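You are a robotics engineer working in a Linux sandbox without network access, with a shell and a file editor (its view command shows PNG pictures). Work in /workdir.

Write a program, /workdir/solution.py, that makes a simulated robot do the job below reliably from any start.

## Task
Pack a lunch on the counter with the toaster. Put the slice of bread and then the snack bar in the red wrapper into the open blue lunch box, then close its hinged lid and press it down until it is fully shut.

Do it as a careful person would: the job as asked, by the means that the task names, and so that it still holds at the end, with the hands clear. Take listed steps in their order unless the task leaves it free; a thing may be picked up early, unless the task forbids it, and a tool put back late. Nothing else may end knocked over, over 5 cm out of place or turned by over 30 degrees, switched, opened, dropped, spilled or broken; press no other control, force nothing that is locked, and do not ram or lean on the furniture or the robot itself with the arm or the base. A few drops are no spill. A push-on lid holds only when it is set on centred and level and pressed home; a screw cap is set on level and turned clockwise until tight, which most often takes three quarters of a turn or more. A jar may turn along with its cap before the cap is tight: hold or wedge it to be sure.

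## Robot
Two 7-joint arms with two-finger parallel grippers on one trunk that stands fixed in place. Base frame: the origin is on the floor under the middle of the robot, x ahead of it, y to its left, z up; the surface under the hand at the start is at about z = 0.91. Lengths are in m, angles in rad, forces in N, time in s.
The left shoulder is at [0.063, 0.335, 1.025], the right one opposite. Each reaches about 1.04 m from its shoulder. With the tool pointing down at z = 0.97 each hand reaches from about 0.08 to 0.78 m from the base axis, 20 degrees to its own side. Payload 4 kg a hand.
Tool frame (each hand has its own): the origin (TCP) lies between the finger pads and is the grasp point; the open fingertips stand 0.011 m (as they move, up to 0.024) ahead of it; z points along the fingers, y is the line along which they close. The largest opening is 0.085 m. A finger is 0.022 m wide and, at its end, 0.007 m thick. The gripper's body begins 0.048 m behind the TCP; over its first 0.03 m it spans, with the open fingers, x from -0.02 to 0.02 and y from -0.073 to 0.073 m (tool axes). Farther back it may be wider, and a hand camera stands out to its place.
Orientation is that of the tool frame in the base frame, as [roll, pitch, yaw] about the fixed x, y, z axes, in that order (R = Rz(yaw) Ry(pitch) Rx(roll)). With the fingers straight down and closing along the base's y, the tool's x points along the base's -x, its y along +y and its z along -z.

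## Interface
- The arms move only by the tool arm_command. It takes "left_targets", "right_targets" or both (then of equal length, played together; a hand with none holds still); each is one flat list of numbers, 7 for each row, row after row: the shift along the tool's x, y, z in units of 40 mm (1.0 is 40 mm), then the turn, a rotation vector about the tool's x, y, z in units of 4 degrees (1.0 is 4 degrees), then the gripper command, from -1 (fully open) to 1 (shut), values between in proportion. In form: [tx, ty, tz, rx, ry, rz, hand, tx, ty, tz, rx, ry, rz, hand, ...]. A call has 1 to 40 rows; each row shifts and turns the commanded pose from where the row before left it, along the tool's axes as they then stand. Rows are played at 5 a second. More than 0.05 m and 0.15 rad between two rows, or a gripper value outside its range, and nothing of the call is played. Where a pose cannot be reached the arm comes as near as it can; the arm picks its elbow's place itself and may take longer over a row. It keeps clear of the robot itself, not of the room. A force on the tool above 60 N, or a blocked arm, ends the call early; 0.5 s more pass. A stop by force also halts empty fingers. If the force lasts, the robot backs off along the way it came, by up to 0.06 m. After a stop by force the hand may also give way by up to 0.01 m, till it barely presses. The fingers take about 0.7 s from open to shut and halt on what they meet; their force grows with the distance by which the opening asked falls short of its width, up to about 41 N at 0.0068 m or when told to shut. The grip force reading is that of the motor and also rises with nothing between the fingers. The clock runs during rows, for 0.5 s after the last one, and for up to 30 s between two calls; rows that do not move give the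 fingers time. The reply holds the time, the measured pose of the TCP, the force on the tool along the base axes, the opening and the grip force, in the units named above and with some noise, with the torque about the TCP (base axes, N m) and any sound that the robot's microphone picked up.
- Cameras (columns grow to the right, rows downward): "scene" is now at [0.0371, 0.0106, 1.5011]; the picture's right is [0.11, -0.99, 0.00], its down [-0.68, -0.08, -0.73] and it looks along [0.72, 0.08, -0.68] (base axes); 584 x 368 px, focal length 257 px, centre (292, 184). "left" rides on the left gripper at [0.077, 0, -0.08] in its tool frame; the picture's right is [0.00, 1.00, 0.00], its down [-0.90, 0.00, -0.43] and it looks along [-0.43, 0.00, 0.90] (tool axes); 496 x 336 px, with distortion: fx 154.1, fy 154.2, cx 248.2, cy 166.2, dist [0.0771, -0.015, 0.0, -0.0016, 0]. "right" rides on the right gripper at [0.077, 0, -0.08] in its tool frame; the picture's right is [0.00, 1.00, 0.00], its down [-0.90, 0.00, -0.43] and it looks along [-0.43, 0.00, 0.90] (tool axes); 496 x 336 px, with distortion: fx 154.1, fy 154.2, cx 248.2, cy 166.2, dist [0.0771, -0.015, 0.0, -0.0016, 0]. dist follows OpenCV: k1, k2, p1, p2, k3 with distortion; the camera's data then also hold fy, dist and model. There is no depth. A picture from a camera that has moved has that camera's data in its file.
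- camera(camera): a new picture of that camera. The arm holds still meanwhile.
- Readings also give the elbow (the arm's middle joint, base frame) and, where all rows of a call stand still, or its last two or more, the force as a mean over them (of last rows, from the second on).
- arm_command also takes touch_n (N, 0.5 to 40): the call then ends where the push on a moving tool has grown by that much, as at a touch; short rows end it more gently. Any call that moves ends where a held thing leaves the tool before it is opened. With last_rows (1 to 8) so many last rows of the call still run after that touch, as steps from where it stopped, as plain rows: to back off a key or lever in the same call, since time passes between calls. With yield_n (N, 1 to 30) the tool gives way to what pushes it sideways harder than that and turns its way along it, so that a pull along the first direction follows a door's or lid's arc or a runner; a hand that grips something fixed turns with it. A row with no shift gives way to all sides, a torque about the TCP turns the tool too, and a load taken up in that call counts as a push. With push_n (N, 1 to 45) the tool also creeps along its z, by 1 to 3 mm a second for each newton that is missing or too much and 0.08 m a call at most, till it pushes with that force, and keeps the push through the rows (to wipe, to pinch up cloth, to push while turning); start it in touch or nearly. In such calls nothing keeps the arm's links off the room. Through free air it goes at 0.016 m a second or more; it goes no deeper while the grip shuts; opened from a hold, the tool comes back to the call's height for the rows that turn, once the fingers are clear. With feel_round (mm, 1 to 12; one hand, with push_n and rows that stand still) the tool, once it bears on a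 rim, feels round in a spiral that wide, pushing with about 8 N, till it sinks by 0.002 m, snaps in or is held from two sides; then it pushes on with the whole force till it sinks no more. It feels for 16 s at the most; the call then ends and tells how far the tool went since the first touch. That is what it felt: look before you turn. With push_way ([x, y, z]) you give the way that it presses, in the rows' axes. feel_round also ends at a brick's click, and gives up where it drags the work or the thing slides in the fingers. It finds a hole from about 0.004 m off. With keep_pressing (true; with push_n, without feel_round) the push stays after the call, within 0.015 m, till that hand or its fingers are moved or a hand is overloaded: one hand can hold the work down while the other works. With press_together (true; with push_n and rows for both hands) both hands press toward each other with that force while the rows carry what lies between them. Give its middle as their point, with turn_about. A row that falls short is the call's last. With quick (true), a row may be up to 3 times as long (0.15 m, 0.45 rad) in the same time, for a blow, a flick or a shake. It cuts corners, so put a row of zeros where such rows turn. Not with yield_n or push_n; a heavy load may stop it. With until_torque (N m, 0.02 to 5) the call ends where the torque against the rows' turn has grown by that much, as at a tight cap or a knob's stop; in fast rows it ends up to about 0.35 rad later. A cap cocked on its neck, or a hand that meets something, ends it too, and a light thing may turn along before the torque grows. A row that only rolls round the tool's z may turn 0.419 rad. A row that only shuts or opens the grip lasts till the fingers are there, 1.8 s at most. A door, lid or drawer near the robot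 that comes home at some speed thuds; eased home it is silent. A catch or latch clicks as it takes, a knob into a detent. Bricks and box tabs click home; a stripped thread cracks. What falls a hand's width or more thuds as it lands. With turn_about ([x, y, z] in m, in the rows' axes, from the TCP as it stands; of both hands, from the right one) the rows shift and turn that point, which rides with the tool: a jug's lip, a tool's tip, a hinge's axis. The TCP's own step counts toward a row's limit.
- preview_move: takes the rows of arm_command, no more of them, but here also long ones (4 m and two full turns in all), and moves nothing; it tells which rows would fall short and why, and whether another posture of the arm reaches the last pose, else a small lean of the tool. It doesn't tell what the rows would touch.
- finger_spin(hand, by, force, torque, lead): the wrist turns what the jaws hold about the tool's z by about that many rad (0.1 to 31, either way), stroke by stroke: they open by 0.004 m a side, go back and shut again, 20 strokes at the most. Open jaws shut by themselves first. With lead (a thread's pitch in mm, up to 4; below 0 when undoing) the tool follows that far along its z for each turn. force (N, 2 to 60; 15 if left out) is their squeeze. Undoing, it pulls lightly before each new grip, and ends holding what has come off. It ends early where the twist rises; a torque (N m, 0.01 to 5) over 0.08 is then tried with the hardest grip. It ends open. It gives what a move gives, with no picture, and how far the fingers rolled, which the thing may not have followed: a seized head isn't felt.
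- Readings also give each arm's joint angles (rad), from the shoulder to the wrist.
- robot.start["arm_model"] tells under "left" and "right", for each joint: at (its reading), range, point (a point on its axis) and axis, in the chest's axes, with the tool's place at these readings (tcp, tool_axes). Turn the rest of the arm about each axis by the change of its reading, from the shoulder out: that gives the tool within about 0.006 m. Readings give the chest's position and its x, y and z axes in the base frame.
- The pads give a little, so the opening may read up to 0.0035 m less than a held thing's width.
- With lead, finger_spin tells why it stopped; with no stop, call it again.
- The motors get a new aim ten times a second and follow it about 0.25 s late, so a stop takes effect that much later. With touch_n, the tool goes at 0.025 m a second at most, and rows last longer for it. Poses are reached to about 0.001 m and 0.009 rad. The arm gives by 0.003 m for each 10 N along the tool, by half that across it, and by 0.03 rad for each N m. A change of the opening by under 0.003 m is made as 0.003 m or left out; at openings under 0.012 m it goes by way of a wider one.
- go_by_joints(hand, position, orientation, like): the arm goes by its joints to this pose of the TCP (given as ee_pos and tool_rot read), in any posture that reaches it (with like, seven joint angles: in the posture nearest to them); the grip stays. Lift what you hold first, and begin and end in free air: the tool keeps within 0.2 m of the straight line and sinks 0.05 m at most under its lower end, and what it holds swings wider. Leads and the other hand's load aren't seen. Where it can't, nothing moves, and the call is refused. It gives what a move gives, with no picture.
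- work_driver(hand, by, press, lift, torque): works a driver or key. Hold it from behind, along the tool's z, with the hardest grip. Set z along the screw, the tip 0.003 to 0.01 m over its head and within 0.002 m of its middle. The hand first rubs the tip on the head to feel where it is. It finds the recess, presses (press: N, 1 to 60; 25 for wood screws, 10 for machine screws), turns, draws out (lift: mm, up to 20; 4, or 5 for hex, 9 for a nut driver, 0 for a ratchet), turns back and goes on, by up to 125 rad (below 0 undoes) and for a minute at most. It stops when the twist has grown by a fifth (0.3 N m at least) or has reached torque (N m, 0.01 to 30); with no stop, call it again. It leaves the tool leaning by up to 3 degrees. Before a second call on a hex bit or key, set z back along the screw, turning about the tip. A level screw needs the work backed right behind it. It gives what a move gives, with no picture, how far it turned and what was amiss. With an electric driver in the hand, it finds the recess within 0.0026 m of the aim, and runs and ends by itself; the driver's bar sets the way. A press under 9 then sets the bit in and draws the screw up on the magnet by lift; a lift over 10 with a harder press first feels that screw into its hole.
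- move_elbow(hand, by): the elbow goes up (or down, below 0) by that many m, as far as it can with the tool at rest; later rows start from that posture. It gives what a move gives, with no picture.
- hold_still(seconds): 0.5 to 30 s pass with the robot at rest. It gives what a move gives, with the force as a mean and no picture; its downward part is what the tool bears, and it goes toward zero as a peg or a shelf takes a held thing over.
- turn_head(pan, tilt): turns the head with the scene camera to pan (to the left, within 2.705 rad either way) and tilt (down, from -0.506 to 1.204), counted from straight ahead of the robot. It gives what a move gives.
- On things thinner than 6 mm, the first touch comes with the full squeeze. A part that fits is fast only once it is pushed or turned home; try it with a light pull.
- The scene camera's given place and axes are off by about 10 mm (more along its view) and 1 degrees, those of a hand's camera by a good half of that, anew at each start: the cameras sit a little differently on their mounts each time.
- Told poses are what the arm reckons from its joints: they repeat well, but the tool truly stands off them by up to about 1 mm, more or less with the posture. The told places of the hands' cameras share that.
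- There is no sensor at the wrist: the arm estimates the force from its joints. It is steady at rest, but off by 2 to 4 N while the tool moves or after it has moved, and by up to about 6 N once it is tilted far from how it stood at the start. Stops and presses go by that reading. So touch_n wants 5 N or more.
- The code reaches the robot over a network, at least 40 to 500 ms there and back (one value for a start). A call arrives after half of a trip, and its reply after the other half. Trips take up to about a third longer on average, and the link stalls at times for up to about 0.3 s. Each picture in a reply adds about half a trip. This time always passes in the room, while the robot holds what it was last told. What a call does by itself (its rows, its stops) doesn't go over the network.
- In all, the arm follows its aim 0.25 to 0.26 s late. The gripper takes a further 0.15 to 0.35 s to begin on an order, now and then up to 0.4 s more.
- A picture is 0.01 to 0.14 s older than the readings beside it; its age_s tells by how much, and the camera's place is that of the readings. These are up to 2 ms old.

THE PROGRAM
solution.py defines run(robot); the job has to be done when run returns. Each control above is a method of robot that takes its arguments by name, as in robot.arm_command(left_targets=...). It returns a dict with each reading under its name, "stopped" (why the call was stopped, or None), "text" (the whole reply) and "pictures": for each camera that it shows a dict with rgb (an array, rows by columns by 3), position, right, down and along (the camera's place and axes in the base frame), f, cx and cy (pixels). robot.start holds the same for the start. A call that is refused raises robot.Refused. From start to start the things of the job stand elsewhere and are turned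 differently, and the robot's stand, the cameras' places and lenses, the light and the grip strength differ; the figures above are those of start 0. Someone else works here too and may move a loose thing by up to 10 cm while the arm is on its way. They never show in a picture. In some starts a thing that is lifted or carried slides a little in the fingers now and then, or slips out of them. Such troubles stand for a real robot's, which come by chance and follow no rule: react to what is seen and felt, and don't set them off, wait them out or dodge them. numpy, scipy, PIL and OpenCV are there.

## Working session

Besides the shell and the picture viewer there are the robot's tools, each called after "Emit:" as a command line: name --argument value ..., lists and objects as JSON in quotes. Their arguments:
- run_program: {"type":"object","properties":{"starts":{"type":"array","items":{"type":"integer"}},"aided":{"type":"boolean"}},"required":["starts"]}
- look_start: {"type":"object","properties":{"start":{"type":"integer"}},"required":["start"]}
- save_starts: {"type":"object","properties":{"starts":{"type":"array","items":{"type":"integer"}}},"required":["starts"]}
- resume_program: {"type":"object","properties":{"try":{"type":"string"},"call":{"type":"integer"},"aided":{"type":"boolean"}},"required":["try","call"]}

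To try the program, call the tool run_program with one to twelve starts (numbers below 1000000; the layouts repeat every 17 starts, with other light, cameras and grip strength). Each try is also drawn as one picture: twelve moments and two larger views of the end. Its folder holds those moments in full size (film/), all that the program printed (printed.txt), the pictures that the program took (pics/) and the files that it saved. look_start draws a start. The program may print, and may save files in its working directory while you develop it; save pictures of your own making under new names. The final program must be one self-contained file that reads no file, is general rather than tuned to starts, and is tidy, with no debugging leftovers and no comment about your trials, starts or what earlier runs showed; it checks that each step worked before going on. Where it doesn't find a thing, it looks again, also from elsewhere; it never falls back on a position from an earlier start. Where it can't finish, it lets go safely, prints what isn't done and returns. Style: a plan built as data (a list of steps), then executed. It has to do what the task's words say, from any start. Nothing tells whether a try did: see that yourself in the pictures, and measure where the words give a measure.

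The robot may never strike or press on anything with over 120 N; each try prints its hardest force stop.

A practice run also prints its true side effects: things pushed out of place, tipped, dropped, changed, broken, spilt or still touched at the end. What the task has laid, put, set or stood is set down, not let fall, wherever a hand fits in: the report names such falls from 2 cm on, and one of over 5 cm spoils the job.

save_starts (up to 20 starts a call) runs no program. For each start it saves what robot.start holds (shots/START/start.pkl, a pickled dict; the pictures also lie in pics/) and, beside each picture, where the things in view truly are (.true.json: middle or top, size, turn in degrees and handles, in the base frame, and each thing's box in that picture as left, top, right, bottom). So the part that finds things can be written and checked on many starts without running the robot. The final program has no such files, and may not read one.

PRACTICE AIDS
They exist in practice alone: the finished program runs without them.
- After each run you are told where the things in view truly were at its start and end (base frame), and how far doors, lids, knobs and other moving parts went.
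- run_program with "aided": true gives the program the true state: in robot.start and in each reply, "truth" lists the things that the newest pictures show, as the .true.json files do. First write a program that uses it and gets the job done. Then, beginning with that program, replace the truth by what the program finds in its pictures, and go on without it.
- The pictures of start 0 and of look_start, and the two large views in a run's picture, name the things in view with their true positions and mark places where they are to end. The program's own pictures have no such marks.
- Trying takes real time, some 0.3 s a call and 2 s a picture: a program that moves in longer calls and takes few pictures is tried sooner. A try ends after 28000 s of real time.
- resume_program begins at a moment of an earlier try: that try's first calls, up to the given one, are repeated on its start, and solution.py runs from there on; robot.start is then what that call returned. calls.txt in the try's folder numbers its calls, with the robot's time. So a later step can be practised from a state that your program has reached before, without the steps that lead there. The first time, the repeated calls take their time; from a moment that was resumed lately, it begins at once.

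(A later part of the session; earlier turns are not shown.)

```bash
cd /workdir && cat src/d_room.py src/e_shot.py src/f_calib.py
```

```text
# ---------------------------------------------------------------- what is known of the room

class Spot(NamedTuple):
    """Where a thing stands: the middle of its foot, and its turn about the vertical."""
    place: np.ndarray
    yaw: float

    @property
    def axes(self):
        return spin(UP, self.yaw)

    def at(self, local):
        return self.place + np.asarray(local) @ self.axes.T

    def local(self, points):
        return (points - self.place) @ self.axes

    def differs(self, other, shift, turn, period=2 * np.pi):
        return np.linalg.norm((self.place - other.place)[:2]) > shift or abs(wrap(self.yaw - other.yaw, period)) > turn

    def solid(self, name, size, radius=0.0):
        return block(name, self.place, self.axes, size * (-0.5, -0.5, 0), size * (0.5, 0.5, 1), radius)


def lid_frame(box, angle):
    """The hinge's middle and the lid's axes; the lid lies along their -y, its back is toward z."""
    return box.at(HINGE), box.axes @ spin((1, 0, 0), -angle)


@dataclass
class Room:
    corner: Spot = None         # the counter's front left corner, x leading in from its front edge
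    toaster: Spot = None
    fruit: Spot = None
    bread: Spot = None
    bar: Spot = None
    box: Spot = None
    box_yaw: float = 0.0        # kept even while the box's place is not known
    lid: float = 105 * DEG
    held: str = None            # the name of what a hand holds
    tumbled: bool = False       # the slice has fallen, and may lie upside down

    def in_box(self, name):
        spot = getattr(self, name)
        return (spot is not None and self.box is not None and name != self.held
                and (np.abs(self.box.local(spot.place)[:2]) < BOX_SIZE[:2] / 2).all())

    def rise(self, name):
        """How far above the counter the surface lies on which a thing rests."""
        if self.in_box(name):
            return FLOOR - TOP + BREAD_SIZE[2] * (name == "bar")
        return HOB_RISE * (self.corner.local(getattr(self, name).place)[1] > 0)

    def changed_since(self, earlier):
        """Whether a loose thing is further from its earlier spot than a motion can simply follow."""
        pairs = [(getattr(self, name), getattr(earlier, name)) for name in ("box", "bread", "bar", "fruit")]
        return any(now and (then is None or now.differs(then, 0.007, 6 * DEG, np.pi)) for now, then in pairs)

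    def put(self, name, spot):
        """Note where a thing is; what lies in the box goes along with it."""
        if name == "box":
            self.box_yaw = spot.yaw
            for content in filter(self.in_box, ("bread", "bar")):
                old = getattr(self, content)
                setattr(self, content, Spot(spot.at(self.box.local(old.place)), old.yaw + spot.yaw - self.box.yaw))
        setattr(self, name, spot)

    def solids(self):
        if self.corner is None:
            return [block("counter", np.zeros(3), np.eye(3), (0.22, -2, 0), (2, 2, TOP + 0.19)),
                    block("cabinet", np.zeros(3), np.eye(3), (0.47, -2, TOP + 0.49), (2, 2, 3))]
        fixed = (("counter", (0, -0.65, -1), (1, 0, 0)),
                 ("hob", (0, 0, -1), (1, 2, HOB_RISE)),
                 ("hob", (-0.07, 0, -1), (0, 2, -0.03)),
                 ("pans", (0.03, 0.22, 0), (1, 2, 0.15)),
                 ("wall", (0.59, -1, -1), (1, 2, 2)),
                 ("cabinet", (0.195, -1, 0.498), (1, -0.065, 2)),
                 ("hood", (0.05, -1, 0.72), (1, 2, 2)))
        solids = [block(name, self.corner.place, self.corner.axes, low, high) for name, low, high in fixed]
        for name, size, spare in (("toaster", TOASTER_SIZE, 0.005), ("bread", BREAD_SIZE, 0),
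                                  ("fruit", np.array([0.03, 0.03, 0.033]), 0.017), ("bar", BAR_SIZE, 0)):
            if getattr(self, name) is not None and name != self.held:
                solids.append(getattr(self, name).solid(name, size, spare))
        if self.toaster is not None:
            solids.append(self.toaster.solid("toaster", TOASTER_SIZE * (1.2, 0.4, 0.9), 0.01))
        if self.box is not None:
            for side in (-1, 1):
                for middle, size in (((side * 0.101, 0, 0), (0.008, 0.138, 0.043)),
                                     ((0, side * 0.066, 0), (0.21, 0.008, 0.043))):
                    solids.append(Spot(self.box.at(middle), self.box.yaw).solid("box", np.array(size)))
            solids.append(block("lid", *lid_frame(self.box, self.lid),
                                (-0.106, -LID_REACH - 0.003, 0), (0.106, 0, LID_DEPTH)))
        return solids


# ---------------------------------------------------------------- pictures

class Shot:
    """A picture, the camera that took it, and the convex bodies (screens) that may have hidden things."""

    def __init__(self, camera, picture, screens):
        self.camera, self.rgb, self.screens = camera, np.ascontiguousarray(picture["rgb"]), screens
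        self.focal = np.array([picture["f"], picture.get("fy", picture["f"])])
        self.centre = np.array([picture["cx"], picture["cy"]]) - 0.5
        self.bend = np.array(picture.get("dist", np.zeros(5)), float)
        self.told_place = np.array(picture["position"], float)
        told = np.column_stack([picture["right"], picture["down"], picture["along"]])
        self.told_axes = Rotation.from_matrix(told).as_matrix()
        self.correct(np.zeros(6))

    def settle(self, mount):
        """Take the final mounting error, and mark the pixels that are clear of the screens."""
        self.correct(mount)
        ahead = [screen for screen in self.screens if ((screen - self.place) @ self.axes[:, 2]).max() > 0.03]
        self.clear = 1 - self.silhouette(ahead)
        return self

    def correct(self, mount):
        """Apply the camera's mounting error: a shift and a turn, both in its own axes."""
        self.place = self.told_place + self.told_axes @ mount[:3]
        self.axes = self.told_axes @ Rotation.from_rotvec(mount[3:]).as_matrix()

    def pixels(self, points):
        seen = (points - self.place) @ self.axes
        flat = seen[..., :2] / np.maximum(seen[..., 2:], 0.005)
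        x, y = flat[..., 0], flat[..., 1]
        k1, k2, p1, p2, k3 = self.bend
        r2 = np.minimum(x * x + y * y, 4)
        bent = flat * (1 + r2 * (k1 + r2 * (k2 + r2 * k3)))[..., None]
        x, y = np.clip(x, -2, 2), np.clip(y, -2, 2)
        bent += np.stack([2 * p1 * x * y + p2 * (r2 + 2 * x * x), p1 * (r2 + 2 * y * y) + 2 * p2 * x * y], -1)
        return np.clip(self.centre + self.focal * bent, -5000, 5000)

    def rays(self, pixels):
        flat = cv2.undistortPoints(((pixels - self.centre) / self.focal).reshape(-1, 1, 2), np.eye(3), self.bend)
        return np.column_stack([flat[:, 0], np.ones(len(flat))]) @ self.axes.T

    def on_level(self, pixels, height):
        """The points at a height that pixels show."""
        rays = self.rays(pixels)
        return self.place + rays * (height - self.place[2]) / np.minimum(rays[:, 2:], -1e-3)

    def sample(self, image, points):
        """An image of this shot, read where the points (rows by columns by 3) fall; 0 outside it."""
        return cv2.remap(image, self.pixels(points).astype(np.float32), None, cv2.INTER_LINEAR)

    def silhouette(self, parts):
        """The pixels that convex parts, each given by its corners, cover."""
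        canvas = np.zeros(self.rgb.shape[:2], np.uint8)
        for part in parts:
            cv2.fillConvexPoly(canvas, cv2.convexHull(np.int32(np.round(self.pixels(part) * 16))), 1, cv2.LINE_8, 4)
        return canvas

    def share_in_view(self, points):
        return float(self.sample(self.clear * 255, points[None]).mean() / 255)


def cubes(middles, halves):
    return middles[:, None] + np.array(list(product((-1, 1), repeat=3))) * np.reshape(halves, (-1, 1, 3))


def hand_screens(pose, whole):
    """Convex bodies along the fingers and round the palm, and for the whole hand its body and camera."""
    balls = hand_balls(pose.width)
    corners = cubes(balls[:, :3], (balls[:, 3:] * 0.8 + 0.002).repeat(3, 1))
    screens = [corners[i + side:i + 8:2] for i, side in product(range(0, PAD_BALLS + 12, 4), (0, 1))]
    screens.append(cubes(np.array([[0, 0, -0.058]]), (0.022, 0.06, 0.015)))
    if whole:
        screens += [corners[-13:-5], corners[-5:]]
    return [pose.place + screen.reshape(-1, 3) @ pose.axes.T for screen in screens]


def link_screens(joints):
    places = np.vstack([np.linspace(joints[a], joints[b], 8) for a, b in ((1, 3), (3, 5))])
    corners = cubes(places, [0.055] * 3)
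    return [corners[i:i + 2].reshape(-1, 3) for i in range(len(corners) - 1)]


def level_grid(middle, half, cell, height):
    """A square grid of points on a level; rows run along x, columns along y."""
    steps = np.arange(-half, half + cell / 2, cell)
    x, y = np.meshgrid(middle[0] + steps, middle[1] + steps, indexing="ij")
    return np.stack([x, y, np.full_like(x, height)], -1)


# ---------------------------------------------------------------- calibration on the wood grain

def bare_wood(shot):
    """Where a shot shows bare wood."""
    hue, saturation, value = cv2.split(cv2.cvtColor(cv2.blur(shot.rgb, (3, 3)), cv2.COLOR_RGB2HSV))
    warm = (hue > 4) & (hue < 29) & (saturation > 50) & (value > 50)
    return np.uint8(warm)


def grain_matches(shots, middle, reach):
    """Pairs of pixels in two shots that show the same patch of grain, with how sharply they match."""
    cell, half = 0.002, 14
    grid = level_grid(middle, 0.36, cell, TOP)
    grains, usable = [], []
    for shot in shots:
        wood = shot.sample(bare_wood(shot) * 255, grid) > 250
        grey = np.log(shot.sample(shot.rgb[..., 1].astype(np.float32), grid) + 10) * wood
        local = cv2.GaussianBlur(grey, (0, 0), 5) / (cv2.GaussianBlur(np.float32(wood), (0, 0), 5) + 1e-3)
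        grains.append(cv2.GaussianBlur(np.clip(grey - local, -0.15, 0.15) * wood, (0, 0), 1.2))
        usable.append(cv2.blur(np.float32(wood), (2 * half + 5,) * 2) > 0.98)
    matches, wide = [], half + reach
    lattice = range(wide, len(grid) - wide, 16)
    for a, b in product(range(len(shots)), repeat=2):
        found = []
        for row, col in product(lattice, lattice) if a < b else ():
            if not (usable[a][row, col] and usable[b][row, col]):
                continue
            score = cv2.matchTemplate(grains[b][row - wide:row + wide + 1, col - wide:col + wide + 1],
                                      grains[a][row - half:row + half + 1, col - half:col + half + 1],
                                      cv2.TM_CCOEFF_NORMED)
            i, j = np.unravel_index(score.argmax(), score.shape)
            if score[i, j] < 0.7 or not (0 < i < 2 * reach and 0 < j < 2 * reach):
                continue
            s = score[i - 1:i + 2, j - 1:j + 2].astype(float)
            twist = (s[0, 2] + s[2, 0] - s[0, 0] - s[2, 2]) / 4
            bend = np.array([[2 * s[1, 1] - s[0, 1] - s[2, 1], twist], [twist, 2 * s[1, 1] - s[1, 0] - s[1, 2]]])
            if np.linalg.eigvalsh(bend)[0] > 0.004:
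                offset = (i - reach, j - reach) + np.linalg.solve(bend, [s[2, 1] - s[0, 1], s[1, 2] - s[1, 0]]) / 2
                found.append((grid[row, col], grid[row, col] + np.append(offset * cell, 0),
                              np.linalg.cholesky(bend / np.trace(bend))))
        if found:
            here, there, sharpness = map(np.array, zip(*found))
            matches.append((shots[a], shots[a].pixels(here), shots[b], shots[b].pixels(there), sharpness))
    return matches


def calibrate(shots, middle):
    """Each camera's mounting error, such that all shots agree on where the counter's grain lies."""
    cameras = HANDS + ("scene",)
    spread = np.concatenate([np.repeat([0.006, 0.6 * DEG], 3) * (2 if c == "scene" else 1) for c in cameras])

    def misfit(errors):
        mounts = dict(zip(cameras, (errors * spread).reshape(-1, 6)))
        for shot in shots:
            shot.correct(mounts[shot.camera])
        apart = [np.einsum("ni,nij->nj", (a.on_level(in_a, TOP) - b.on_level(in_b, TOP))[:, :2], sharpness).ravel()
                 for a, in_a, b, in_b, sharpness in matches]
        return np.concatenate([*apart, errors * 0.0006])

    errors = np.zeros(len(spread))
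    for reach, slack in ((20, 0.004), (8, 0.0015), (4, 0.0007)):
        matches = grain_matches(shots, middle, reach)
        errors = least_squares(misfit, errors, loss="cauchy", f_scale=slack, max_nfev=25).x
        left_over = misfit(errors)
    agreeing = (np.abs(left_over) < 0.001).sum() // 2
    return dict(zip(cameras, (errors * spread).reshape(-1, 6))), agreeing, len(left_over) // 2
```

```bash
cd /workdir && cat src/g_find.py src/i_eyes.py
```

```text
# ---------------------------------------------------------------- finding things

def rounded(half_x, half_y, radius, height):
    """The outline of a rectangle with round corners, at a height."""
    angles = np.arange(4)[:, None] * np.pi / 2 + np.linspace(0, np.pi / 2, 4)
    middles = np.array([[1, 1], [-1, 1], [-1, -1], [1, -1]])[:, None] * (half_x - radius, half_y - radius)
    flat = (middles + radius * np.stack([np.cos(angles), np.sin(angles)], -1)).reshape(-1, 2)
    return np.column_stack([flat, np.full(len(flat), height)])


class Face(NamedTuple):
    """One face of the slice, whose x points to its domed end."""
    crumb: list                 # the pale parts
    dome: tuple                 # the range of y over which brown crust borders the domed end
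    flank: tuple                # the range of x over which it borders the side toward -y


# Shapes are given as the corners of convex parts.
TRAY = np.vstack([rounded(0.097, 0.061, 0.018, 0), rounded(0.104, 0.068, 0.02, 0.043)])
LID = np.vstack([rounded(0.104, 0.068, 0.02, 0), rounded(0.100, 0.064, 0.02, LID_DEPTH)]) - (0, HINGE[1], 0)
BAR = np.vstack([rounded(0.062, 0.017, 0.001, 0.0105), rounded(0.05, 0.014, 0.001, 0.021),
                 rounded(0.05, 0.014, 0.001, 0)])
FACES = (Face([rounded(0.050, 0.042, 0.007, BREAD_SIZE[2]) + (-0.005, 0.003, 0),
               rounded(0.012, 0.012, 0.011, BREAD_SIZE[2]) + (0.033, 0.041, 0)], (-0.032, 0.024), (-0.039, 0.033)),
         Face([rounded(0.053, 0.045, 0.010, BREAD_SIZE[2]) + (-0.003, 0.002, 0),
               rounded(0.014, 0.053, 0.013, BREAD_SIZE[2]) + (0.033, 0, 0)], (-0.012, 0.004), (-0.03, 0.0)))
TOASTER = np.vstack([rounded(0.135, 0.085, 0.04, 0), rounded(0.13, 0.08, 0.04, 0.18)])


def box_shape(spot, lid):
    hinge, axes = lid_frame(spot, lid)
    return [spot.at(TRAY), hinge + LID @ axes.T]


def standing(x, y, yaw, rise=0.0):
    return Spot(np.array([x, y, TOP + rise]), float(wrap(yaw)))


def ramp(x, low, high):
    return np.clip((x - low) / (high - low), 0, 1).astype(np.float32)


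def channels(shot):
    return cv2.split(cv2.GaussianBlur(shot.rgb.astype(np.float32), (0, 0), 0.7))


def blueness(shot):
    red, green, blue = channels(shot)
    return ramp((blue - np.maximum(red, green)) / (blue + red + 20), 0.02, 0.12)


def redness(shot):
    red, green, blue = channels(shot)
    return (red - 2 * green + blue) / (red + green + 20) * (red > 1.3 * blue)


def greenness(shot):
    red, green, blue = channels(shot)
    return ramp((green - red) / (green + red + 20), -0.05, -0.01) * (green > 1.5 * blue + 10)


def darkness(shot):
    return ramp(channels(shot)[0], 120, 80) * (1 - blueness(shot))


def paleness(shot):
    """The share of blue in warm, light colours: higher on crumb than on crust or wood."""
    red, green, blue = channels(shot)
    return blue / (red + 10) * ((red > 70) & (red > blue) & (green > blue))


def outlines(mask):
    return cv2.findContours(np.uint8(mask), cv2.RETR_EXTERNAL, cv2.CHAIN_APPROX_SIMPLE)[0]


def filled(outline, like):
    return cv2.drawContours(np.zeros(like.shape, np.float32), [outline], -1, 1, -1)


def patches(shot, mask, height, corner, least, most):
    """(place, outline) of each patch of a mask that lies over the counter or hob and has a fitting area."""
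    found = []
    for outline in outlines(mask * shot.clear):
        if cv2.contourArea(outline) > 20:
            moments = cv2.moments(np.float32(shot.on_level(np.float64(outline[:, 0]), height)[:, :2]))
            if least < moments["m00"] < most:
                place = np.array([moments["m10"] / moments["m00"], moments["m01"] / moments["m00"], TOP])
                x, y, _ = corner.local(place)
                if -0.03 < x < 0.6 and -0.62 < y < 0.3:
                    found.append((place, outline))
    return found


class Match(NamedTuple):
    """A fitted shape, with how well it covers its mask and how much of it is in view."""
    spot: Spot = None
    overlap: float = 0.0
    in_view: float = 0.0
    lid: float = None

    def worth(self):
        return self.overlap * min(self.in_view, 0.9)


class Evidence:
    """Masks of a thing in some shots, against which shapes are scored."""

    def __init__(self, shots, masks):
        self.views = [(shot, mask * shot.clear) for shot, mask in zip(shots, masks)]

    def overlap(self, parts):
        """Intersection over union of a shape's silhouette and the masks."""
        both = either = 0.0
        for shot, mask in self.views:
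            canvas = shot.silhouette(parts) & shot.clear
            drawn = cv2.countNonZero(canvas)
            common = cv2.mean(mask, canvas)[0] * drawn
            both, either = both + common, either + drawn + cv2.sumElems(mask)[0] - common
        return both / max(either, 1)

    def fit(self, shape, guesses, steps, tries=1):
        """The parameters with which a shape covers the masks best, its overlap and its share in view."""
        def misfit(scaled):
            return -self.overlap(shape(*(scaled * steps)))

        def polish(scaled, size):
            simplex = scaled + size * np.vstack([np.zeros(len(steps)), np.eye(len(steps))])
            return minimize(misfit, scaled, method="Nelder-Mead",
                            options=dict(initial_simplex=simplex, xatol=size / 12, fatol=1, maxfev=150))

        ranked = sorted(np.array(guesses) / steps, key=misfit)[:tries]
        best = polish(min((polish(guess, 1.0) for guess in ranked), key=lambda r: r.fun).x, 0.3).x * steps
        parts = shape(*best)
        return best, self.overlap(parts), max(shot.share_in_view(parts[0]) for shot, _ in self.views)


def disagreement(views):
    """For each row of level views (log colours and a mask), how much their brightness differs."""
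    grey = np.ma.masked_where(views[..., 3] < 0.99, views[..., 0])
    off = grey - np.ma.median(grey, 0)
    off -= np.ma.median(off.reshape(len(views), -1), 1)[:, None, None]
    return np.ma.median(off.max(0) - off.min(0), 1).filled(0)


def find_corner(shots, middle):
    """The counter's front left corner: two straight edges; beyond the front one the shots stop agreeing."""
    steps = np.arange(-0.45, 0.451, 0.002)
    flat, strip = level_grid((0, 0), 0.45, 0.002, 0), np.abs(steps) < 0.22
    images = [np.dstack([np.log(shot.rgb.astype(np.float32) + 20), cv2.erode(shot.clear, None, borderValue=0)])
              for shot in shots]

    def views_of(frame):
        return np.array([shot.sample(image, frame.at(flat)) for shot, image in zip(shots, images)])

    def peak(strengths, wanted):
        profile = np.convolve(np.mean(strengths, 0), [0.25, 0.5, 0.25], "same") * wanted
        i = int(np.clip(profile.argmax(), 1, len(profile) - 2))
        before, top, after = profile[i - 1:i + 2]
        return top, i + 1, steps[i + 1] + 0.001 * (after - before) / (2 * top - before - after + 1e-9)

    def edges(yaw):
        frame, fronts, sides = standing(*middle[:2], yaw), [], []
        views = views_of(frame)
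        for band in views[:, :, strip]:
            seen = band[2:, :, 3] * band[:-2, :, 3] > 0.99
            change = np.linalg.norm(band[2:, :, :3] - band[:-2, :, :3], axis=-1)
            fronts.append(np.log(0.02 + ((np.minimum(change, 0.5) * seen).sum(1) + 1) / (seen.sum(1) + 20)) + 4)
        front, row, x = peak(fronts, np.abs(steps[1:-1] - brink) < 0.012)
        for band in views[:, row + 10:row + 220]:
            seen = band[:, 2:, 3] * band[:, :-2, 3] > 0.99
            sides.append(((band[:, :-2, 0] - band[:, 2:, 0]) * seen).sum(0) / (seen.sum(0) + 30))
        side, _, y = peak(sides, steps[1:-1] > 0)
        return front + side, Spot(frame.at((x, y, 0)), yaw)

    unlike = np.minimum(disagreement(views_of(standing(*middle[:2], 0))[:, :, strip]), 0.5)
    brink = steps[np.convolve(unlike, np.repeat([-1, 1], 20), "same")[steps < 0].argmax()]
    return max(map(edges, np.arange(-6, 6.1, 1.0) * DEG), key=lambda found: found[0])[1]


def find_toaster(shots, corner):
    """The big dark block on the counter."""
    masks = []
    for shot in shots:
        over_counter = corner.at(list(product((0.1, 0.6), (-0.6, -0.03), (0, 0.19))))
        zone = filled(cv2.convexHull(np.int32(shot.pixels(over_counter))), shot.clear)
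        masks.append(darkness(shot) * zone)
    guesses = [corner.at((x, y, 0))[:2] for x in np.arange(0.15, 0.5, 0.04) for y in np.arange(-0.55, -0.1, 0.04)]
    best, *score = Evidence(shots, masks).fit(lambda x, y: [standing(x, y, corner.yaw).at(TOASTER)],
                                              guesses, np.array([0.02, 0.02]))
    return Match(standing(*best, corner.yaw), *score)


def find_fruit(shot, corner):
    found = patches(shot, greenness(shot) > 0.5, TOP + 0.023, corner, 0.0006, 0.008)
    found = [(place, outline) for place, outline in found if corner.local(place)[1] < 0]
    return Spot(max(found, key=lambda patch: cv2.contourArea(patch[1]))[0], 0.0) if found else None


def find_box(shots, corner, near, lids):
    """The box, searched round a spot or (None) everywhere; with several lid angles, the angle is fitted too."""
    zone, masks, places = block("zone", corner.place, corner.axes, (0, -0.6, 0), (0.58, 0.25, 0.15)), [], []
    for shot in shots:
        blue = blueness(shot)
        masks.append(np.zeros_like(blue))
        for outline in outlines((blue > 0.5) * shot.clear):
            rays = unit(shot.rays(np.float64(outline[:, 0])))
            inside = zone.distance(shot.place + np.arange(0.05, 1.2, 0.02)[:, None, None] * rays) < 0
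            if cv2.contourArea(outline) > 150 and inside.any(0).mean() > 0.4:
                masks[-1] += filled(outline, blue)
                places.append(np.median(shot.on_level(np.float64(outline[:, 0]), TOP + 0.05), 0))
    if not places:
        return Match()
    if near:
        guesses = [(*near.place[:2], near.yaw, lid) for lid in lids]
    else:
        offsets = np.array(list(product(np.arange(-0.09, 0.1, 0.03), repeat=2)))
        guesses = [(*place, yaw * DEG, lid) for place in np.median(places, 0)[:2] + offsets
                   for yaw in range(0, 360, 20) for lid in lids[:2]]
    free = 4 if len(lids) > 1 else 3
    best, *score = Evidence(shots, masks).fit(
        lambda x, y, yaw, lid=lids[0]: box_shape(standing(x, y, yaw), lid),
        np.array(guesses)[:, :free], np.array([0.01, 0.01, 6 * DEG, 6 * DEG])[:free], 2 if near else 5)
    return Match(standing(*best[:3]), *score, best[3] if free == 4 else lids[0])


def find_bar(shot, corner, rise):
    matches, red = [Match()], redness(shot)
    for level in (0.2, 0.26):
        mask = cv2.morphologyEx(np.uint8(red > level), cv2.MORPH_OPEN, np.ones((3, 3), np.uint8))
        mask = cv2.morphologyEx(mask, cv2.MORPH_CLOSE, np.ones((7, 7), np.uint8))
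        for place, outline in patches(shot, mask, TOP + rise + 0.012, corner, 0.0015, 0.01):
            best, *score = Evidence([shot], [filled(cv2.convexHull(outline), mask)]).fit(
                lambda x, y, yaw: [standing(x, y, yaw, rise).at(BAR)],
                [(*place[:2], yaw * DEG) for yaw in range(0, 180, 10)], np.array([0.005, 0.005, 5 * DEG]))
            matches.append(Match(standing(*best, rise), *score))
    return max(matches, key=Match.worth)


def shows_crust(shot, spot, face):
    """Whether brown crust borders paler crumb where it does on a slice that lies at a spot with this face up."""
    pale = paleness(shot)
    for (first, last), inward, most in (([(0.052, y) for y in face.dome], (-0.018, 0, 0), 0.84),
                                        ([(x, -0.046) for x in face.flank], (0, 0.015, 0), 0.68)):
        band = np.linspace((*first, BREAD_SIZE[2]), (*last, BREAD_SIZE[2]), 9)
        points = spot.at([band, band + inward])
        crust, crumb = shot.sample(pale, points)[:, shot.sample(shot.clear, points).all(0)]
        if len(crust) < 2 or np.mean(crust < most * crumb) < 0.5:
            return False
    return True


def find_bread(shot, corner, rise, faces):
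    pale, found = paleness(shot), []
    for level in np.arange(0.4, 0.8, 0.03):
        mask = cv2.morphologyEx(np.uint8(pale > level), cv2.MORPH_OPEN, np.ones((5, 5), np.uint8))
        for place, outline in patches(shot, mask, TOP + rise + BREAD_SIZE[2], corner, 0.004, 0.012):
            patch = filled(outline, pale)
            inner, outer = (cv2.dilate(patch, np.ones((size, size), np.uint8)) for size in (5, 13))
            ring = pale[(outer > inner) & (shot.clear > 0)]
            if len(ring):
                found.append((np.percentile(pale[patch > 0], 20) / (np.percentile(ring, 80) + 0.01), place, patch))
    tried, matches = [], [Match()]
    for contrast, place, patch in sorted(found, key=lambda candidate: -candidate[0]):
        if contrast < 1.15 or any(np.linalg.norm(place - other) < 0.04 for other in tried):
            continue
        tried.append(place)
        crumb = np.median(pale[patch > 0])
        mask = ramp(pale, 0.74 * crumb, 0.86 * crumb) * cv2.dilate(patch, np.ones((7, 7), np.uint8))
        guesses = [(*standing(*place[:2], yaw).at((0.005, -0.003, 0))[:2], yaw) for yaw in np.arange(0, 360, 15) * DEG]
        fits = [(*Evidence([shot], [mask]).fit(
            lambda x, y, yaw: [standing(x, y, yaw, rise).at(part) for part in face.crumb],
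            guesses, np.array([0.005, 0.005, 5 * DEG]), 6), face) for face in faces]
        best, *score, face = max(fits, key=lambda fit: fit[1])
        if shows_crust(shot, standing(*best, rise), face):
            matches.append(Match(standing(*best, rise), *score))
    return max(matches, key=Match.worth)


# ---------------------------------------------------------------- looking

SURVEY = (("right", (0.45, -0.22), 70, -90), ("right", (0.40, -0.10), 75, 0), ("scene", None, None, None),
          ("left", (0.47, 0.05), 70, 90), ("left", (0.40, 0.0), 75, 0), ("left", (0.47, -0.05), 70, -90))
AHEAD = np.array([0.55, -0.1])
SEARCHED = ((0.15, -0.15), (0.15, -0.45), (0.35, -0.15), (0.15, 0.1), (0.3, -0.3))      # from the counter's corner
SURE = {"box": 0.8, "bread": 0.72, "bar": 0.75, "fruit": 1}         # overlaps from which a fit is believed
LIKELY = 0.6                    # an overlap that will do where the thing is expected
LEEWAY = {"box": 0.01, "bread": 0.01, "bar": 0.01, "fruit": 0.025}  # shifts that may be errors of a rough look
LID_ANGLES = (3 * DEG, 105 * DEG, 35 * DEG)
FOLDED = 15 * DEG               # below this angle the lid lies on the box
OUTLINES = {"box": rounded(0.09, 0.055, 0.01, 0.02), "bread": rounded(0.05, 0.045, 0.01, 0.013),
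            "bar": rounded(0.06, 0.017, 0.005, 0.02)}


class Eyes:
    """Takes pictures and keeps the room up to date with them."""

    def __init__(self, robot, body, room):
        self.robot, self.body, self.room = robot, body, room
        self.mounts = None
        self.failed = []            # camera places from which the thing last looked for was not seen
        self.first_shots = [self.shot(camera, picture) for camera, picture in robot.start["pictures"].items()]

    def shot(self, camera, picture=None):
        body, screens = self.body, []
        for hand in HANDS:
            screens += hand_screens(body.pose(hand), hand != camera)
            if hand != camera:
                screens += link_screens(body.arms[hand].forward(body.posture(hand)[None])[2][0])
        if self.room.held:
            pose, balls = body.pose(body.carrying.hand), body.carrying.grip.load()
            screens.append(pose.place + cubes(balls[:, :3], balls[:, 3:].repeat(3, 1)).reshape(-1, 3) @ pose.axes.T)
        shot = Shot(camera, picture or self.robot.camera(camera=camera)["pictures"][camera], screens)
        return shot.settle(self.mounts[camera]) if self.mounts else shot

    def survey(self):
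        """Look over the counter from high up, calibrate the cameras on it, and find what stands there."""
        body, room, shots = self.body, self.room, []
        for camera, place, pitch, roll in SURVEY:
            if camera == "scene":
                body.park("right")
            else:
                pose = Pose(np.array([*place, TOP + 0.27]), pointing(0, pitch * DEG, roll * DEG), OPEN)
                body.reach(body.insist([Motion(camera, pose, [])], "look over the counter"))
            shots.append(self.shot(camera))
        every = self.first_shots + shots
        mounts, agreeing, total = calibrate(every, AHEAD)
        if agreeing < max(150, 0.5 * total):
            raise Setback("the pictures do not agree on the counter")
        for shot in every:
            shot.settle(mounts[shot.camera])
        corner = find_corner(every, AHEAD)
        toaster = find_toaster(every, corner)
        if toaster.overlap < 0.25:
            raise Setback("the toaster was not seen")
        self.mounts, room.corner, room.toaster = mounts, corner, toaster.spot
        self.update("box", shots)
        for name in ("bread", "bar", "fruit"):
            self.update(name, shots)

    def match(self, name, shots, lids):
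        room = self.room
        if name == "box":
            match = find_box(shots, room.corner, room.box, lids) if room.box else Match()
            if match.overlap < SURE[name]:
                match = max(match, find_box(shots, room.corner, None, lids), key=lambda found: found.overlap)
            if match.spot and match.lid < FOLDED:       # folded, it looks the same from both sides
                yaw = room.box_yaw + wrap(match.spot.yaw - room.box_yaw, np.pi)
                match = match._replace(spot=Spot(match.spot.place, yaw))
            return match
        find = partial(find_bread, faces=self.faces()) if name == "bread" else find_bar
        matches = []
        for shot in shots:
            match = find(shot, room.corner, 0.0)
            rise = match.spot and replace(room, **{name: match.spot}).rise(name)
            matches.append(find(shot, room.corner, rise) if rise else match)
        return max(matches, key=Match.worth)

    def faces(self):
        return FACES if self.room.tumbled else FACES[:1]

    def update(self, name, shots, exact=True, lids=None):
        """Look for a thing in shots and tell whether it was seen; unless exact, only a clear move is noted."""
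        room, known = self.room, getattr(self.room, name)
        if name == "fruit":
            places = [spot.place for spot in (find_fruit(shot, room.corner) for shot in shots) if spot]
            match = Match(Spot(np.median(places, 0), 0.0), 1, 1) if places else Match()
        else:
            match = self.match(name, shots, lids or [room.lid])
        stays = bool(known and match.spot and not match.spot.differs(known, LEEWAY[name], 7 * DEG, np.pi))
        boxed_slice = name == "bread" and replace(room, bread=match.spot).in_box(name)
        if match.overlap < (LIKELY if boxed_slice else SURE[name]) or match.in_view < (0.45 if exact else 0.7):
            if (name == "bread" and known and not room.in_box(name)
                    and any(shows_crust(shots[0], known, face) for face in self.faces())):
                return True
            return stays and not exact and match.overlap > LIKELY and match.in_view > 0.3
        if exact or not stays:
            room.put(name, match.spot)
        if lids:
            room.lid = float(np.clip(match.lid, 0, 110 * DEG))
        return True

    def glance(self, hand, name, exact=True):
        """Look from where the hand is; tell whether the named thing was seen, and note what else has moved."""
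        shots, room = [self.shot(hand), self.shot("scene")], self.room
        for other in ("box", "bread", "bar", "fruit"):
            if other not in (name, room.held) and (other == "box" or not room.in_box(other)):
                self.update(other, shots, exact=False)
        return self.update(name, shots if name == "box" else shots[:1], exact)

    def look_at(self, name, points, distance, lids):
        """Look for a thing round some points, from a place that has not failed yet; tell whether it was seen."""
        motion = self.body.choose(lookouts(replace(self.room, **{name: None}), points, distance, self.failed))
        if motion is None:
            return False
        self.body.reach(motion)
        shot = self.shot(motion.hand)
        if name != "box" and self.room.in_box(name):
            self.update("box", [shot])
        seen = self.update(name, [shot, self.shot("scene")] if name == "box" else [shot], lids=lids)
        self.failed = [] if seen else self.failed + [shot.place]
        return seen

    def inspect(self, name, lids=None):
        """Go and look closely at where a thing should be; if it is nowhere near, forget its place."""
        points = getattr(self.room, name).at(OUTLINES[name])
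        if not any(self.look_at(name, points, 0.2 if name == "box" else 0.14, lids) for _ in range(3)):
            setattr(self.room, name, None)
            raise Setback(f"the {name} is not where it was expected")

    def search(self, name):
        """Look for a thing all over the counter, first with the arms out of the way, then part by part."""
        room, lids = self.room, LID_ANGLES if name == "box" else None
        for hand in HANDS:
            self.body.park(hand)
        parts = [room.corner.at(OUTLINES["box"] + (x, y, 0)) for x, y in SEARCHED]
        parts += [room.box.at(OUTLINES["box"])] if room.box else []
        if not (self.update(name, [self.shot("scene")], lids=lids)
                or any(self.look_at(name, points, 0.27, lids) for points in parts)):
            raise Setback(f"the {name} was not found")
        self.inspect(name, lids)
```

```bash
cd /workdir && cat src/h_moves.py
```

```text
# ---------------------------------------------------------------- the ways of doing each thing

ROLLS = np.array([0, 90, -90, 180]) * DEG
HAND_CAMERA = np.array([0.077, 0.0, -0.08])
OVERHANG = 0.037                # of the slice beyond the counter's edge, when it is taken
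SLICE_GRIP, BAR_GRIP = 0.0095, 0.031
UNDER = ("counter", "hob")


def attitudes(pitches):
    """(cost, tool axes) for tools pitched down at these angles; the first angle is the best."""
    for pitch, azimuth in product(pitches, AZIMUTHS):
        for roll in ROLLS[:1] if pitch == 90 else ROLLS:
            yield abs(pitch - pitches[0]) / 100, pointing(azimuth, pitch * DEG, roll)


def level_tips():
    """(cost, tool axes) for hands whose fingertips stand at one height."""
    return [(cost, axes) for cost, axes in attitudes((90, 75, 62, 50)) if abs(axes[2, 1]) < 0.01]


def carried(pose, points, radius):
    """Balls round points, in the axes of the tool that carries them."""
    return np.column_stack([(points - pose.place) @ pose.axes, np.full(len(points), radius)])


def lookouts(room, points, distance, avoid=()):
    """Poses from which a hand camera looks down on the points, away from camera places already used."""
    middle, solids = points.mean(0), [s for s in room.solids() if s.name in ("lid", "toaster")]
    for (cost, axes), farther, aside in product(attitudes((75, 60, 45, 30)), (0, -0.05, 0.06, 0.12), (0, 0.07)):
        pose = Pose(middle - aside * axes[:, 0], axes, OPEN).backed(distance + farther)
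        eye = pose.place + axes @ HAND_CAMERA
        rays = points[:, None] + np.linspace(0.1, 1, 20)[:, None] * (eye - points[:, None])
        hidden = (gaps(rays, 0, solids).min(1) < 0).mean()
        cost += 4 * hidden + 3 * (1 - unit(eye - middle)[2]) + 3 * (abs(farther) + aside)
        if hidden < 0.4 and all(np.linalg.norm(eye - place) > 0.08 for place in avoid):
            yield from (Motion(hand, pose, [], cost, spare=0.025) for hand in HANDS)


def drags(bread, goal, depth, ends, leads, cover):
    """Ways to slide the slice to a spot with two fingertips on top of it, set a lead ahead of its middle.

    `ends` holds (cost, tool axes) for how the hand may stand at the goal, `cover` the points
    of the slice that have to stay clear of other things.
    """
    turn, along = wrap(goal.yaw - bread.yaw), goal.local(bread.place)
    onward, touches = unit((goal.place - bread.place) * (1, 1, 0) + 1e-6), UNDER + ("bread",)
    for (cost, axes), lead, via in product(ends, leads, (None, (along[0], 0, 0), (0, along[1], 0))):
        def tips(place, part):
            height = bread.place[2] + BREAD_SIZE[2] - depth + 0.011 * abs(axes[2, 0])
            return by_tips(np.append(place[:2], height) + lead * onward, spin(UP, turn * (part - 1)) @ axes, 0.045)

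        first, last = tips(bread.place, 0), tips(goal.place, 1)
        middle = tips(bread.place + (goal.place - bread.place) / 3, 0) if via is None else tips(goal.at(via), 0)
        legs = [Leg("lower", [first.shifted(0.008 * UP)], 0.015, touches),
                Leg("touch", [first], 0.003, touches),
                Leg("drag", [middle, last], 0.006, touches, carried(first, bread.at(cover), 0.014)),
                Leg("rise", [last.shifted(0.01 * UP), last.shifted(0.01 * UP).backed(0.07)], 0.015, touches)]
        start = first.shifted(0.03 * UP).backed(0.04)
        yield from (Motion(hand, start, legs, cost + 0.3 * (via is not None)) for hand in HANDS)


def edge_drags(bread, goal, depth):
    """Drags with the fingertips about abreast, so that both stay clear of the overhang."""
    ends = [(3 * cost + abs(axes[0, 1]), goal.axes @ axes) for cost, axes in level_tips() if abs(axes[0, 1]) < 0.6]
    cover = list(product(np.linspace(-0.043, 0.043, 4), np.linspace(-0.039, 0.039, 4), [0.0]))
    return drags(bread, goal, depth, ends, (0,), cover)


def easing_drags(bread, box, depth):
    """Drags that bring the slice to the middle of the box, square to its walls."""
    goal = Spot(box.place, bread.yaw - wrap(bread.yaw - box.yaw, np.pi / 2))
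    return drags(bread, goal, depth, level_tips(), (0.015, 0.03), [(0, 0, 0)])


def edgewise(bread, corner):
    """The middle of the slice's end that faces the robot, and the azimuth from there into the slice."""
    azimuth = corner.yaw + wrap(bread.yaw - corner.yaw, np.pi)
    return bread.place - heading(azimuth) * BREAD_SIZE[0] / 2, azimuth


class SliceGrip(NamedTuple):
    """The slice held by its faces: the hand is rolled to one side, skewed about the pads' normal and set aside."""
    roll: float
    skew: float
    aside: float
    WIDTHS, WIDEST = (SLICE_GRIP, 0.0063, 0.0031), 0.016     # in smaller steps the jaws would open first
    DEPTH, SPAN = 0.026, BREAD_SIZE[0] - 0.004
    SAG = 0.013                 # how far the slice draws back along the lower pad as it is raised

    def pose(self, far, azimuth, slope, pitch, width):
        """The hand when the slice rises at a slope from its far edge; the pads are at a pitch."""
        square = pointing(azimuth, pitch * DEG, self.roll)
        near = far - self.SPAN * pointing(azimuth, slope * DEG)[:, 2]
        tip = near + self.DEPTH * square[:, 2] + self.aside * heading(azimuth + np.pi / 2)
        return by_lower_tip(tip, square @ spin((0, 1, 0), self.skew), width)

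    def spot(self, pose):
        """Where the slice will lie when it is let go from a pose."""
        ahead = pose.axes @ spin((0, 1, 0), -self.skew)[:, 2]
        return Spot(np.append(pose.place[:2] + 0.01 * ahead[:2], FLOOR), np.arctan2(ahead[1], ahead[0]))

    def load(self):
        """Balls round the slice as it hangs from the fingers."""
        points = product([-0.012], (-0.034, 0, 0.034), np.linspace(0.02, self.SPAN - 0.016, 3))
        return carried(self.pose(np.zeros(3), 0, 75, 50, SLICE_GRIP), np.array(list(points)), 0.021)


def lays(grip, box, floor):
    """(cost, legs) for ways to carry the slice to the box and lay it down along its floor."""
    for end, steeper in product((0, np.pi), (0, 8)):
        azimuth = box.yaw + end
        far = box.place + 0.078 * heading(azimuth) + (floor - TOP) * UP

        def at(slope, pitch, width):
            return grip.pose(far, azimuth, slope, pitch + steeper, width)

        over, flat = at(70, 45, SLICE_GRIP).shifted(0.068 * UP), at(17, 65, 0.045)
        drawn = flat.shifted(-0.024 * heading(azimuth))
        yield steeper / 12, [
            Leg("carry", [over], 0.02, ("bread",), grip.load(), roams=True),
            Leg("lower", [at(slope, 55, SLICE_GRIP) for slope in range(70, 40, -5)], 0.008, UNDER),
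            Leg("open", [at(45, 55, width) for width in np.linspace(0.016, 0.045, 6)], 0.02, UNDER),
            Leg("flatten", [at(45 - 2.8 * i, 55 + i, 0.045) for i in range(1, 11)], 0.02, UNDER),
            Leg("draw", [drawn], 0.004, UNDER),
            Leg("leave", [drawn.backed(0.07)], 0.015, UNDER)]


def scoops(room, bread):
    """Ways to take the overhanging slice, each with a way on into the box."""
    near, azimuth = edgewise(bread, room.corner)
    far = near + SliceGrip.SPAN * heading(azimuth)
    normal, _, ahead = pointing(azimuth, 45 * DEG).T
    others = replace(room, bread=None).solids()
    for roll, skew, aside in product((-90 * DEG, 90 * DEG), np.arange(-21, 22, 7) * DEG, (0, 0.012, -0.012)):
        grip = SliceGrip(roll, skew, aside)

        def at(slope, width):
            return grip.pose(far, azimuth, slope, 45, width).shifted(grip.SAG * ahead)

        under = at(0, 0.065).shifted(-0.008 * normal)
        clear = at(35, SLICE_GRIP).shifted(0.05 * UP + 0.04 * heading(azimuth))
        widths = (*np.linspace(0.059, 0.018, 8), *[SLICE_GRIP] * 5)
        legs = [Leg("enter", [under], 0.01, solids=others),
                Leg("lift", [at(slope, 0.065) for slope in np.linspace(3, 35, 12)], 0.02, solids=others),
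                Leg("close", [at(35, width) for width in widths], 0.02, UNDER, solids=others),
                Leg("clear", [clear], 0.01, UNDER, solids=others)]
        for (cost, onward), hand in product(lays(grip, room.box, FLOOR), HANDS):
            yield Motion(hand, under.shifted(-0.06 * ahead), legs + onward, cost + 2 * abs(skew) + 50 * abs(aside), grip)


class BarGrip(NamedTuple):
    """The bar held by its sides: the middle of its foot and its axes, in the tool's axes."""
    place: np.ndarray
    axes: np.ndarray
    WIDTHS, WIDEST = (BAR_GRIP,), BAR_SIZE[1] + 0.004

    def pose(self, spot, width=BAR_GRIP):
        axes = spot.axes @ self.axes.T
        return Pose(spot.place - axes @ self.place, axes, width)

    def spot(self, pose):
        along = pose.axes @ self.axes[:, 0]
        return Spot(pose.place + pose.axes @ self.place, np.arctan2(along[1], along[0]))

    def load(self):
        points = np.array([(x, 0, 0.0105) for x in np.linspace(-0.046, 0.046, 5)])
        return np.column_stack([self.place + points @ self.axes.T, np.full(5, 0.019)])


def set_downs(grip, goals):
    """(cost, legs) for ways to carry the bar to one of the goals, given as (cost, spot)."""
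    for (cost, goal), end in product(goals, (0, np.pi)):
        down = grip.pose(Spot(goal.place, goal.yaw + end))
        opened, touches = down._replace(width=0.05), UNDER + ("bread", "bar")
        over = down.shifted((TOP + 0.07 - goal.place[2]) * UP)
        yield cost, [Leg("carry", [over], 0.02, ("bar",), grip.load(), roams=True),
                     Leg("lower", [down.shifted(0.012 * UP)], 0.01, touches, grip.load()),
                     Leg("set", [down], 0.003, touches),
                     Leg("open", [down._replace(width=0.038)] * 3 + [opened] * 2, 0.02, touches),
                     Leg("leave", [opened.shifted(0.035 * UP), opened.shifted(0.035 * UP).backed(0.04)], 0.015, touches)]


def bar_picks(room, goals):
    """Ways to take the bar, each with a way on to one of the goals."""
    bar, touches = room.bar, UNDER + ("bar",) + ("bread",) * bool(room.in_box("bar"))
    for pitch, end, roll, along in product((90, 75, 60, 48), (0, np.pi), (0, np.pi), (0, 0.02, -0.02)):
        if pitch == 90 and roll:
            continue
        axes, slant = pointing(bar.yaw + end, pitch * DEG, roll), np.cos(pitch * DEG)
        tips = bar.at((along, 0, 0.0035 + 0.011 * slant)) + 0.008 * slant * heading(bar.yaw + end)
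        shut = by_tips(tips, axes, BAR_SIZE[1])._replace(width=BAR_GRIP)
        around, lifted = shut._replace(width=0.054), shut.shifted(0.035 * UP)
        grip = BarGrip((bar.place - shut.place) @ axes, axes.T @ bar.axes)
        legs = [Leg("lower onto", [around.shifted(0.025 * UP)], 0.015, touches),
                Leg("straddle", [around], 0.005, touches),
                Leg("close", [shut._replace(width=0.04)] * 2 + [shut] * 4, 0.02, touches),
                Leg("lift", [lifted], 0.008, touches)]
        start = around.shifted(0.04 * UP).backed(0.04)
        for (cost, onward), hand in product(set_downs(grip, goals), HANDS):
            yield Motion(hand, start, legs + onward, cost + (90 - pitch) / 100 + 25 * abs(along), grip)


def lid_pushes(room):
    """Ways to push the lid over with the shut fingertips from behind, at its middle or at its near end."""
    angles = np.linspace(room.lid, max(room.lid - 60 * DEG, 12 * DEG), 5)
    rooms = [replace(room, lid=angle - 8 * DEG).solids() for angle in angles]
    inward = lid_frame(room.box, room.lid)[1][:, 1]
    for azimuth, pitch, roll, aside, spare in product(
            (15, 0, -15, -45, -90, -135, -165, 180, 165), (45, 25, 60), ROLLS[:3], (0, 0.085), (0.035, 0.022)):
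        axes = pointing(room.box.yaw + azimuth * DEG, pitch * DEG, roll)

        def behind(angle, gap):
            hinge, lid = lid_frame(room.box, angle)
            return by_tips(hinge + lid @ (-aside * np.cos(azimuth * DEG), -0.115, LID_DEPTH + gap), axes, SHUT)

        near, last = behind(room.lid, spare), behind(angles[-1], 0.01)
        legs = [Leg("enter", [near], 0.012)]
        legs += [Leg("push", [behind(angle, 0.01)], 0.007, ("lid",), None, solids)
                 for angle, solids in zip(angles, rooms)]
        legs.append(Leg("leave", [last.shifted(0.03 * UP).backed(0.04)], 0.02, ("lid",), None, rooms[-1]))
        start = near.backed(0.05) if aside else near.shifted(-0.05 * inward)
        yield from (Motion(hand, start, legs, 3 * aside + abs(pitch - 45) / 100) for hand in HANDS)


def lid_presses(room):
    """Ways to set the shut fingertips on the lid, near its catch."""
    hinge, lid = lid_frame(room.box, room.lid)
    for cost, axes in attitudes((90, 78, 66, 55)):
        near = by_tips(hinge + lid @ (0, -0.12, LID_DEPTH + 0.014), axes, SHUT)
        legs = [Leg("lower", [near], 0.01, ("lid",)), Leg("press", [near.shifted(-0.02 * UP)], 0.01, ("lid",))]
        yield from (Motion(hand, near.backed(0.08), legs, 2 * cost) for hand in HANDS)
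```

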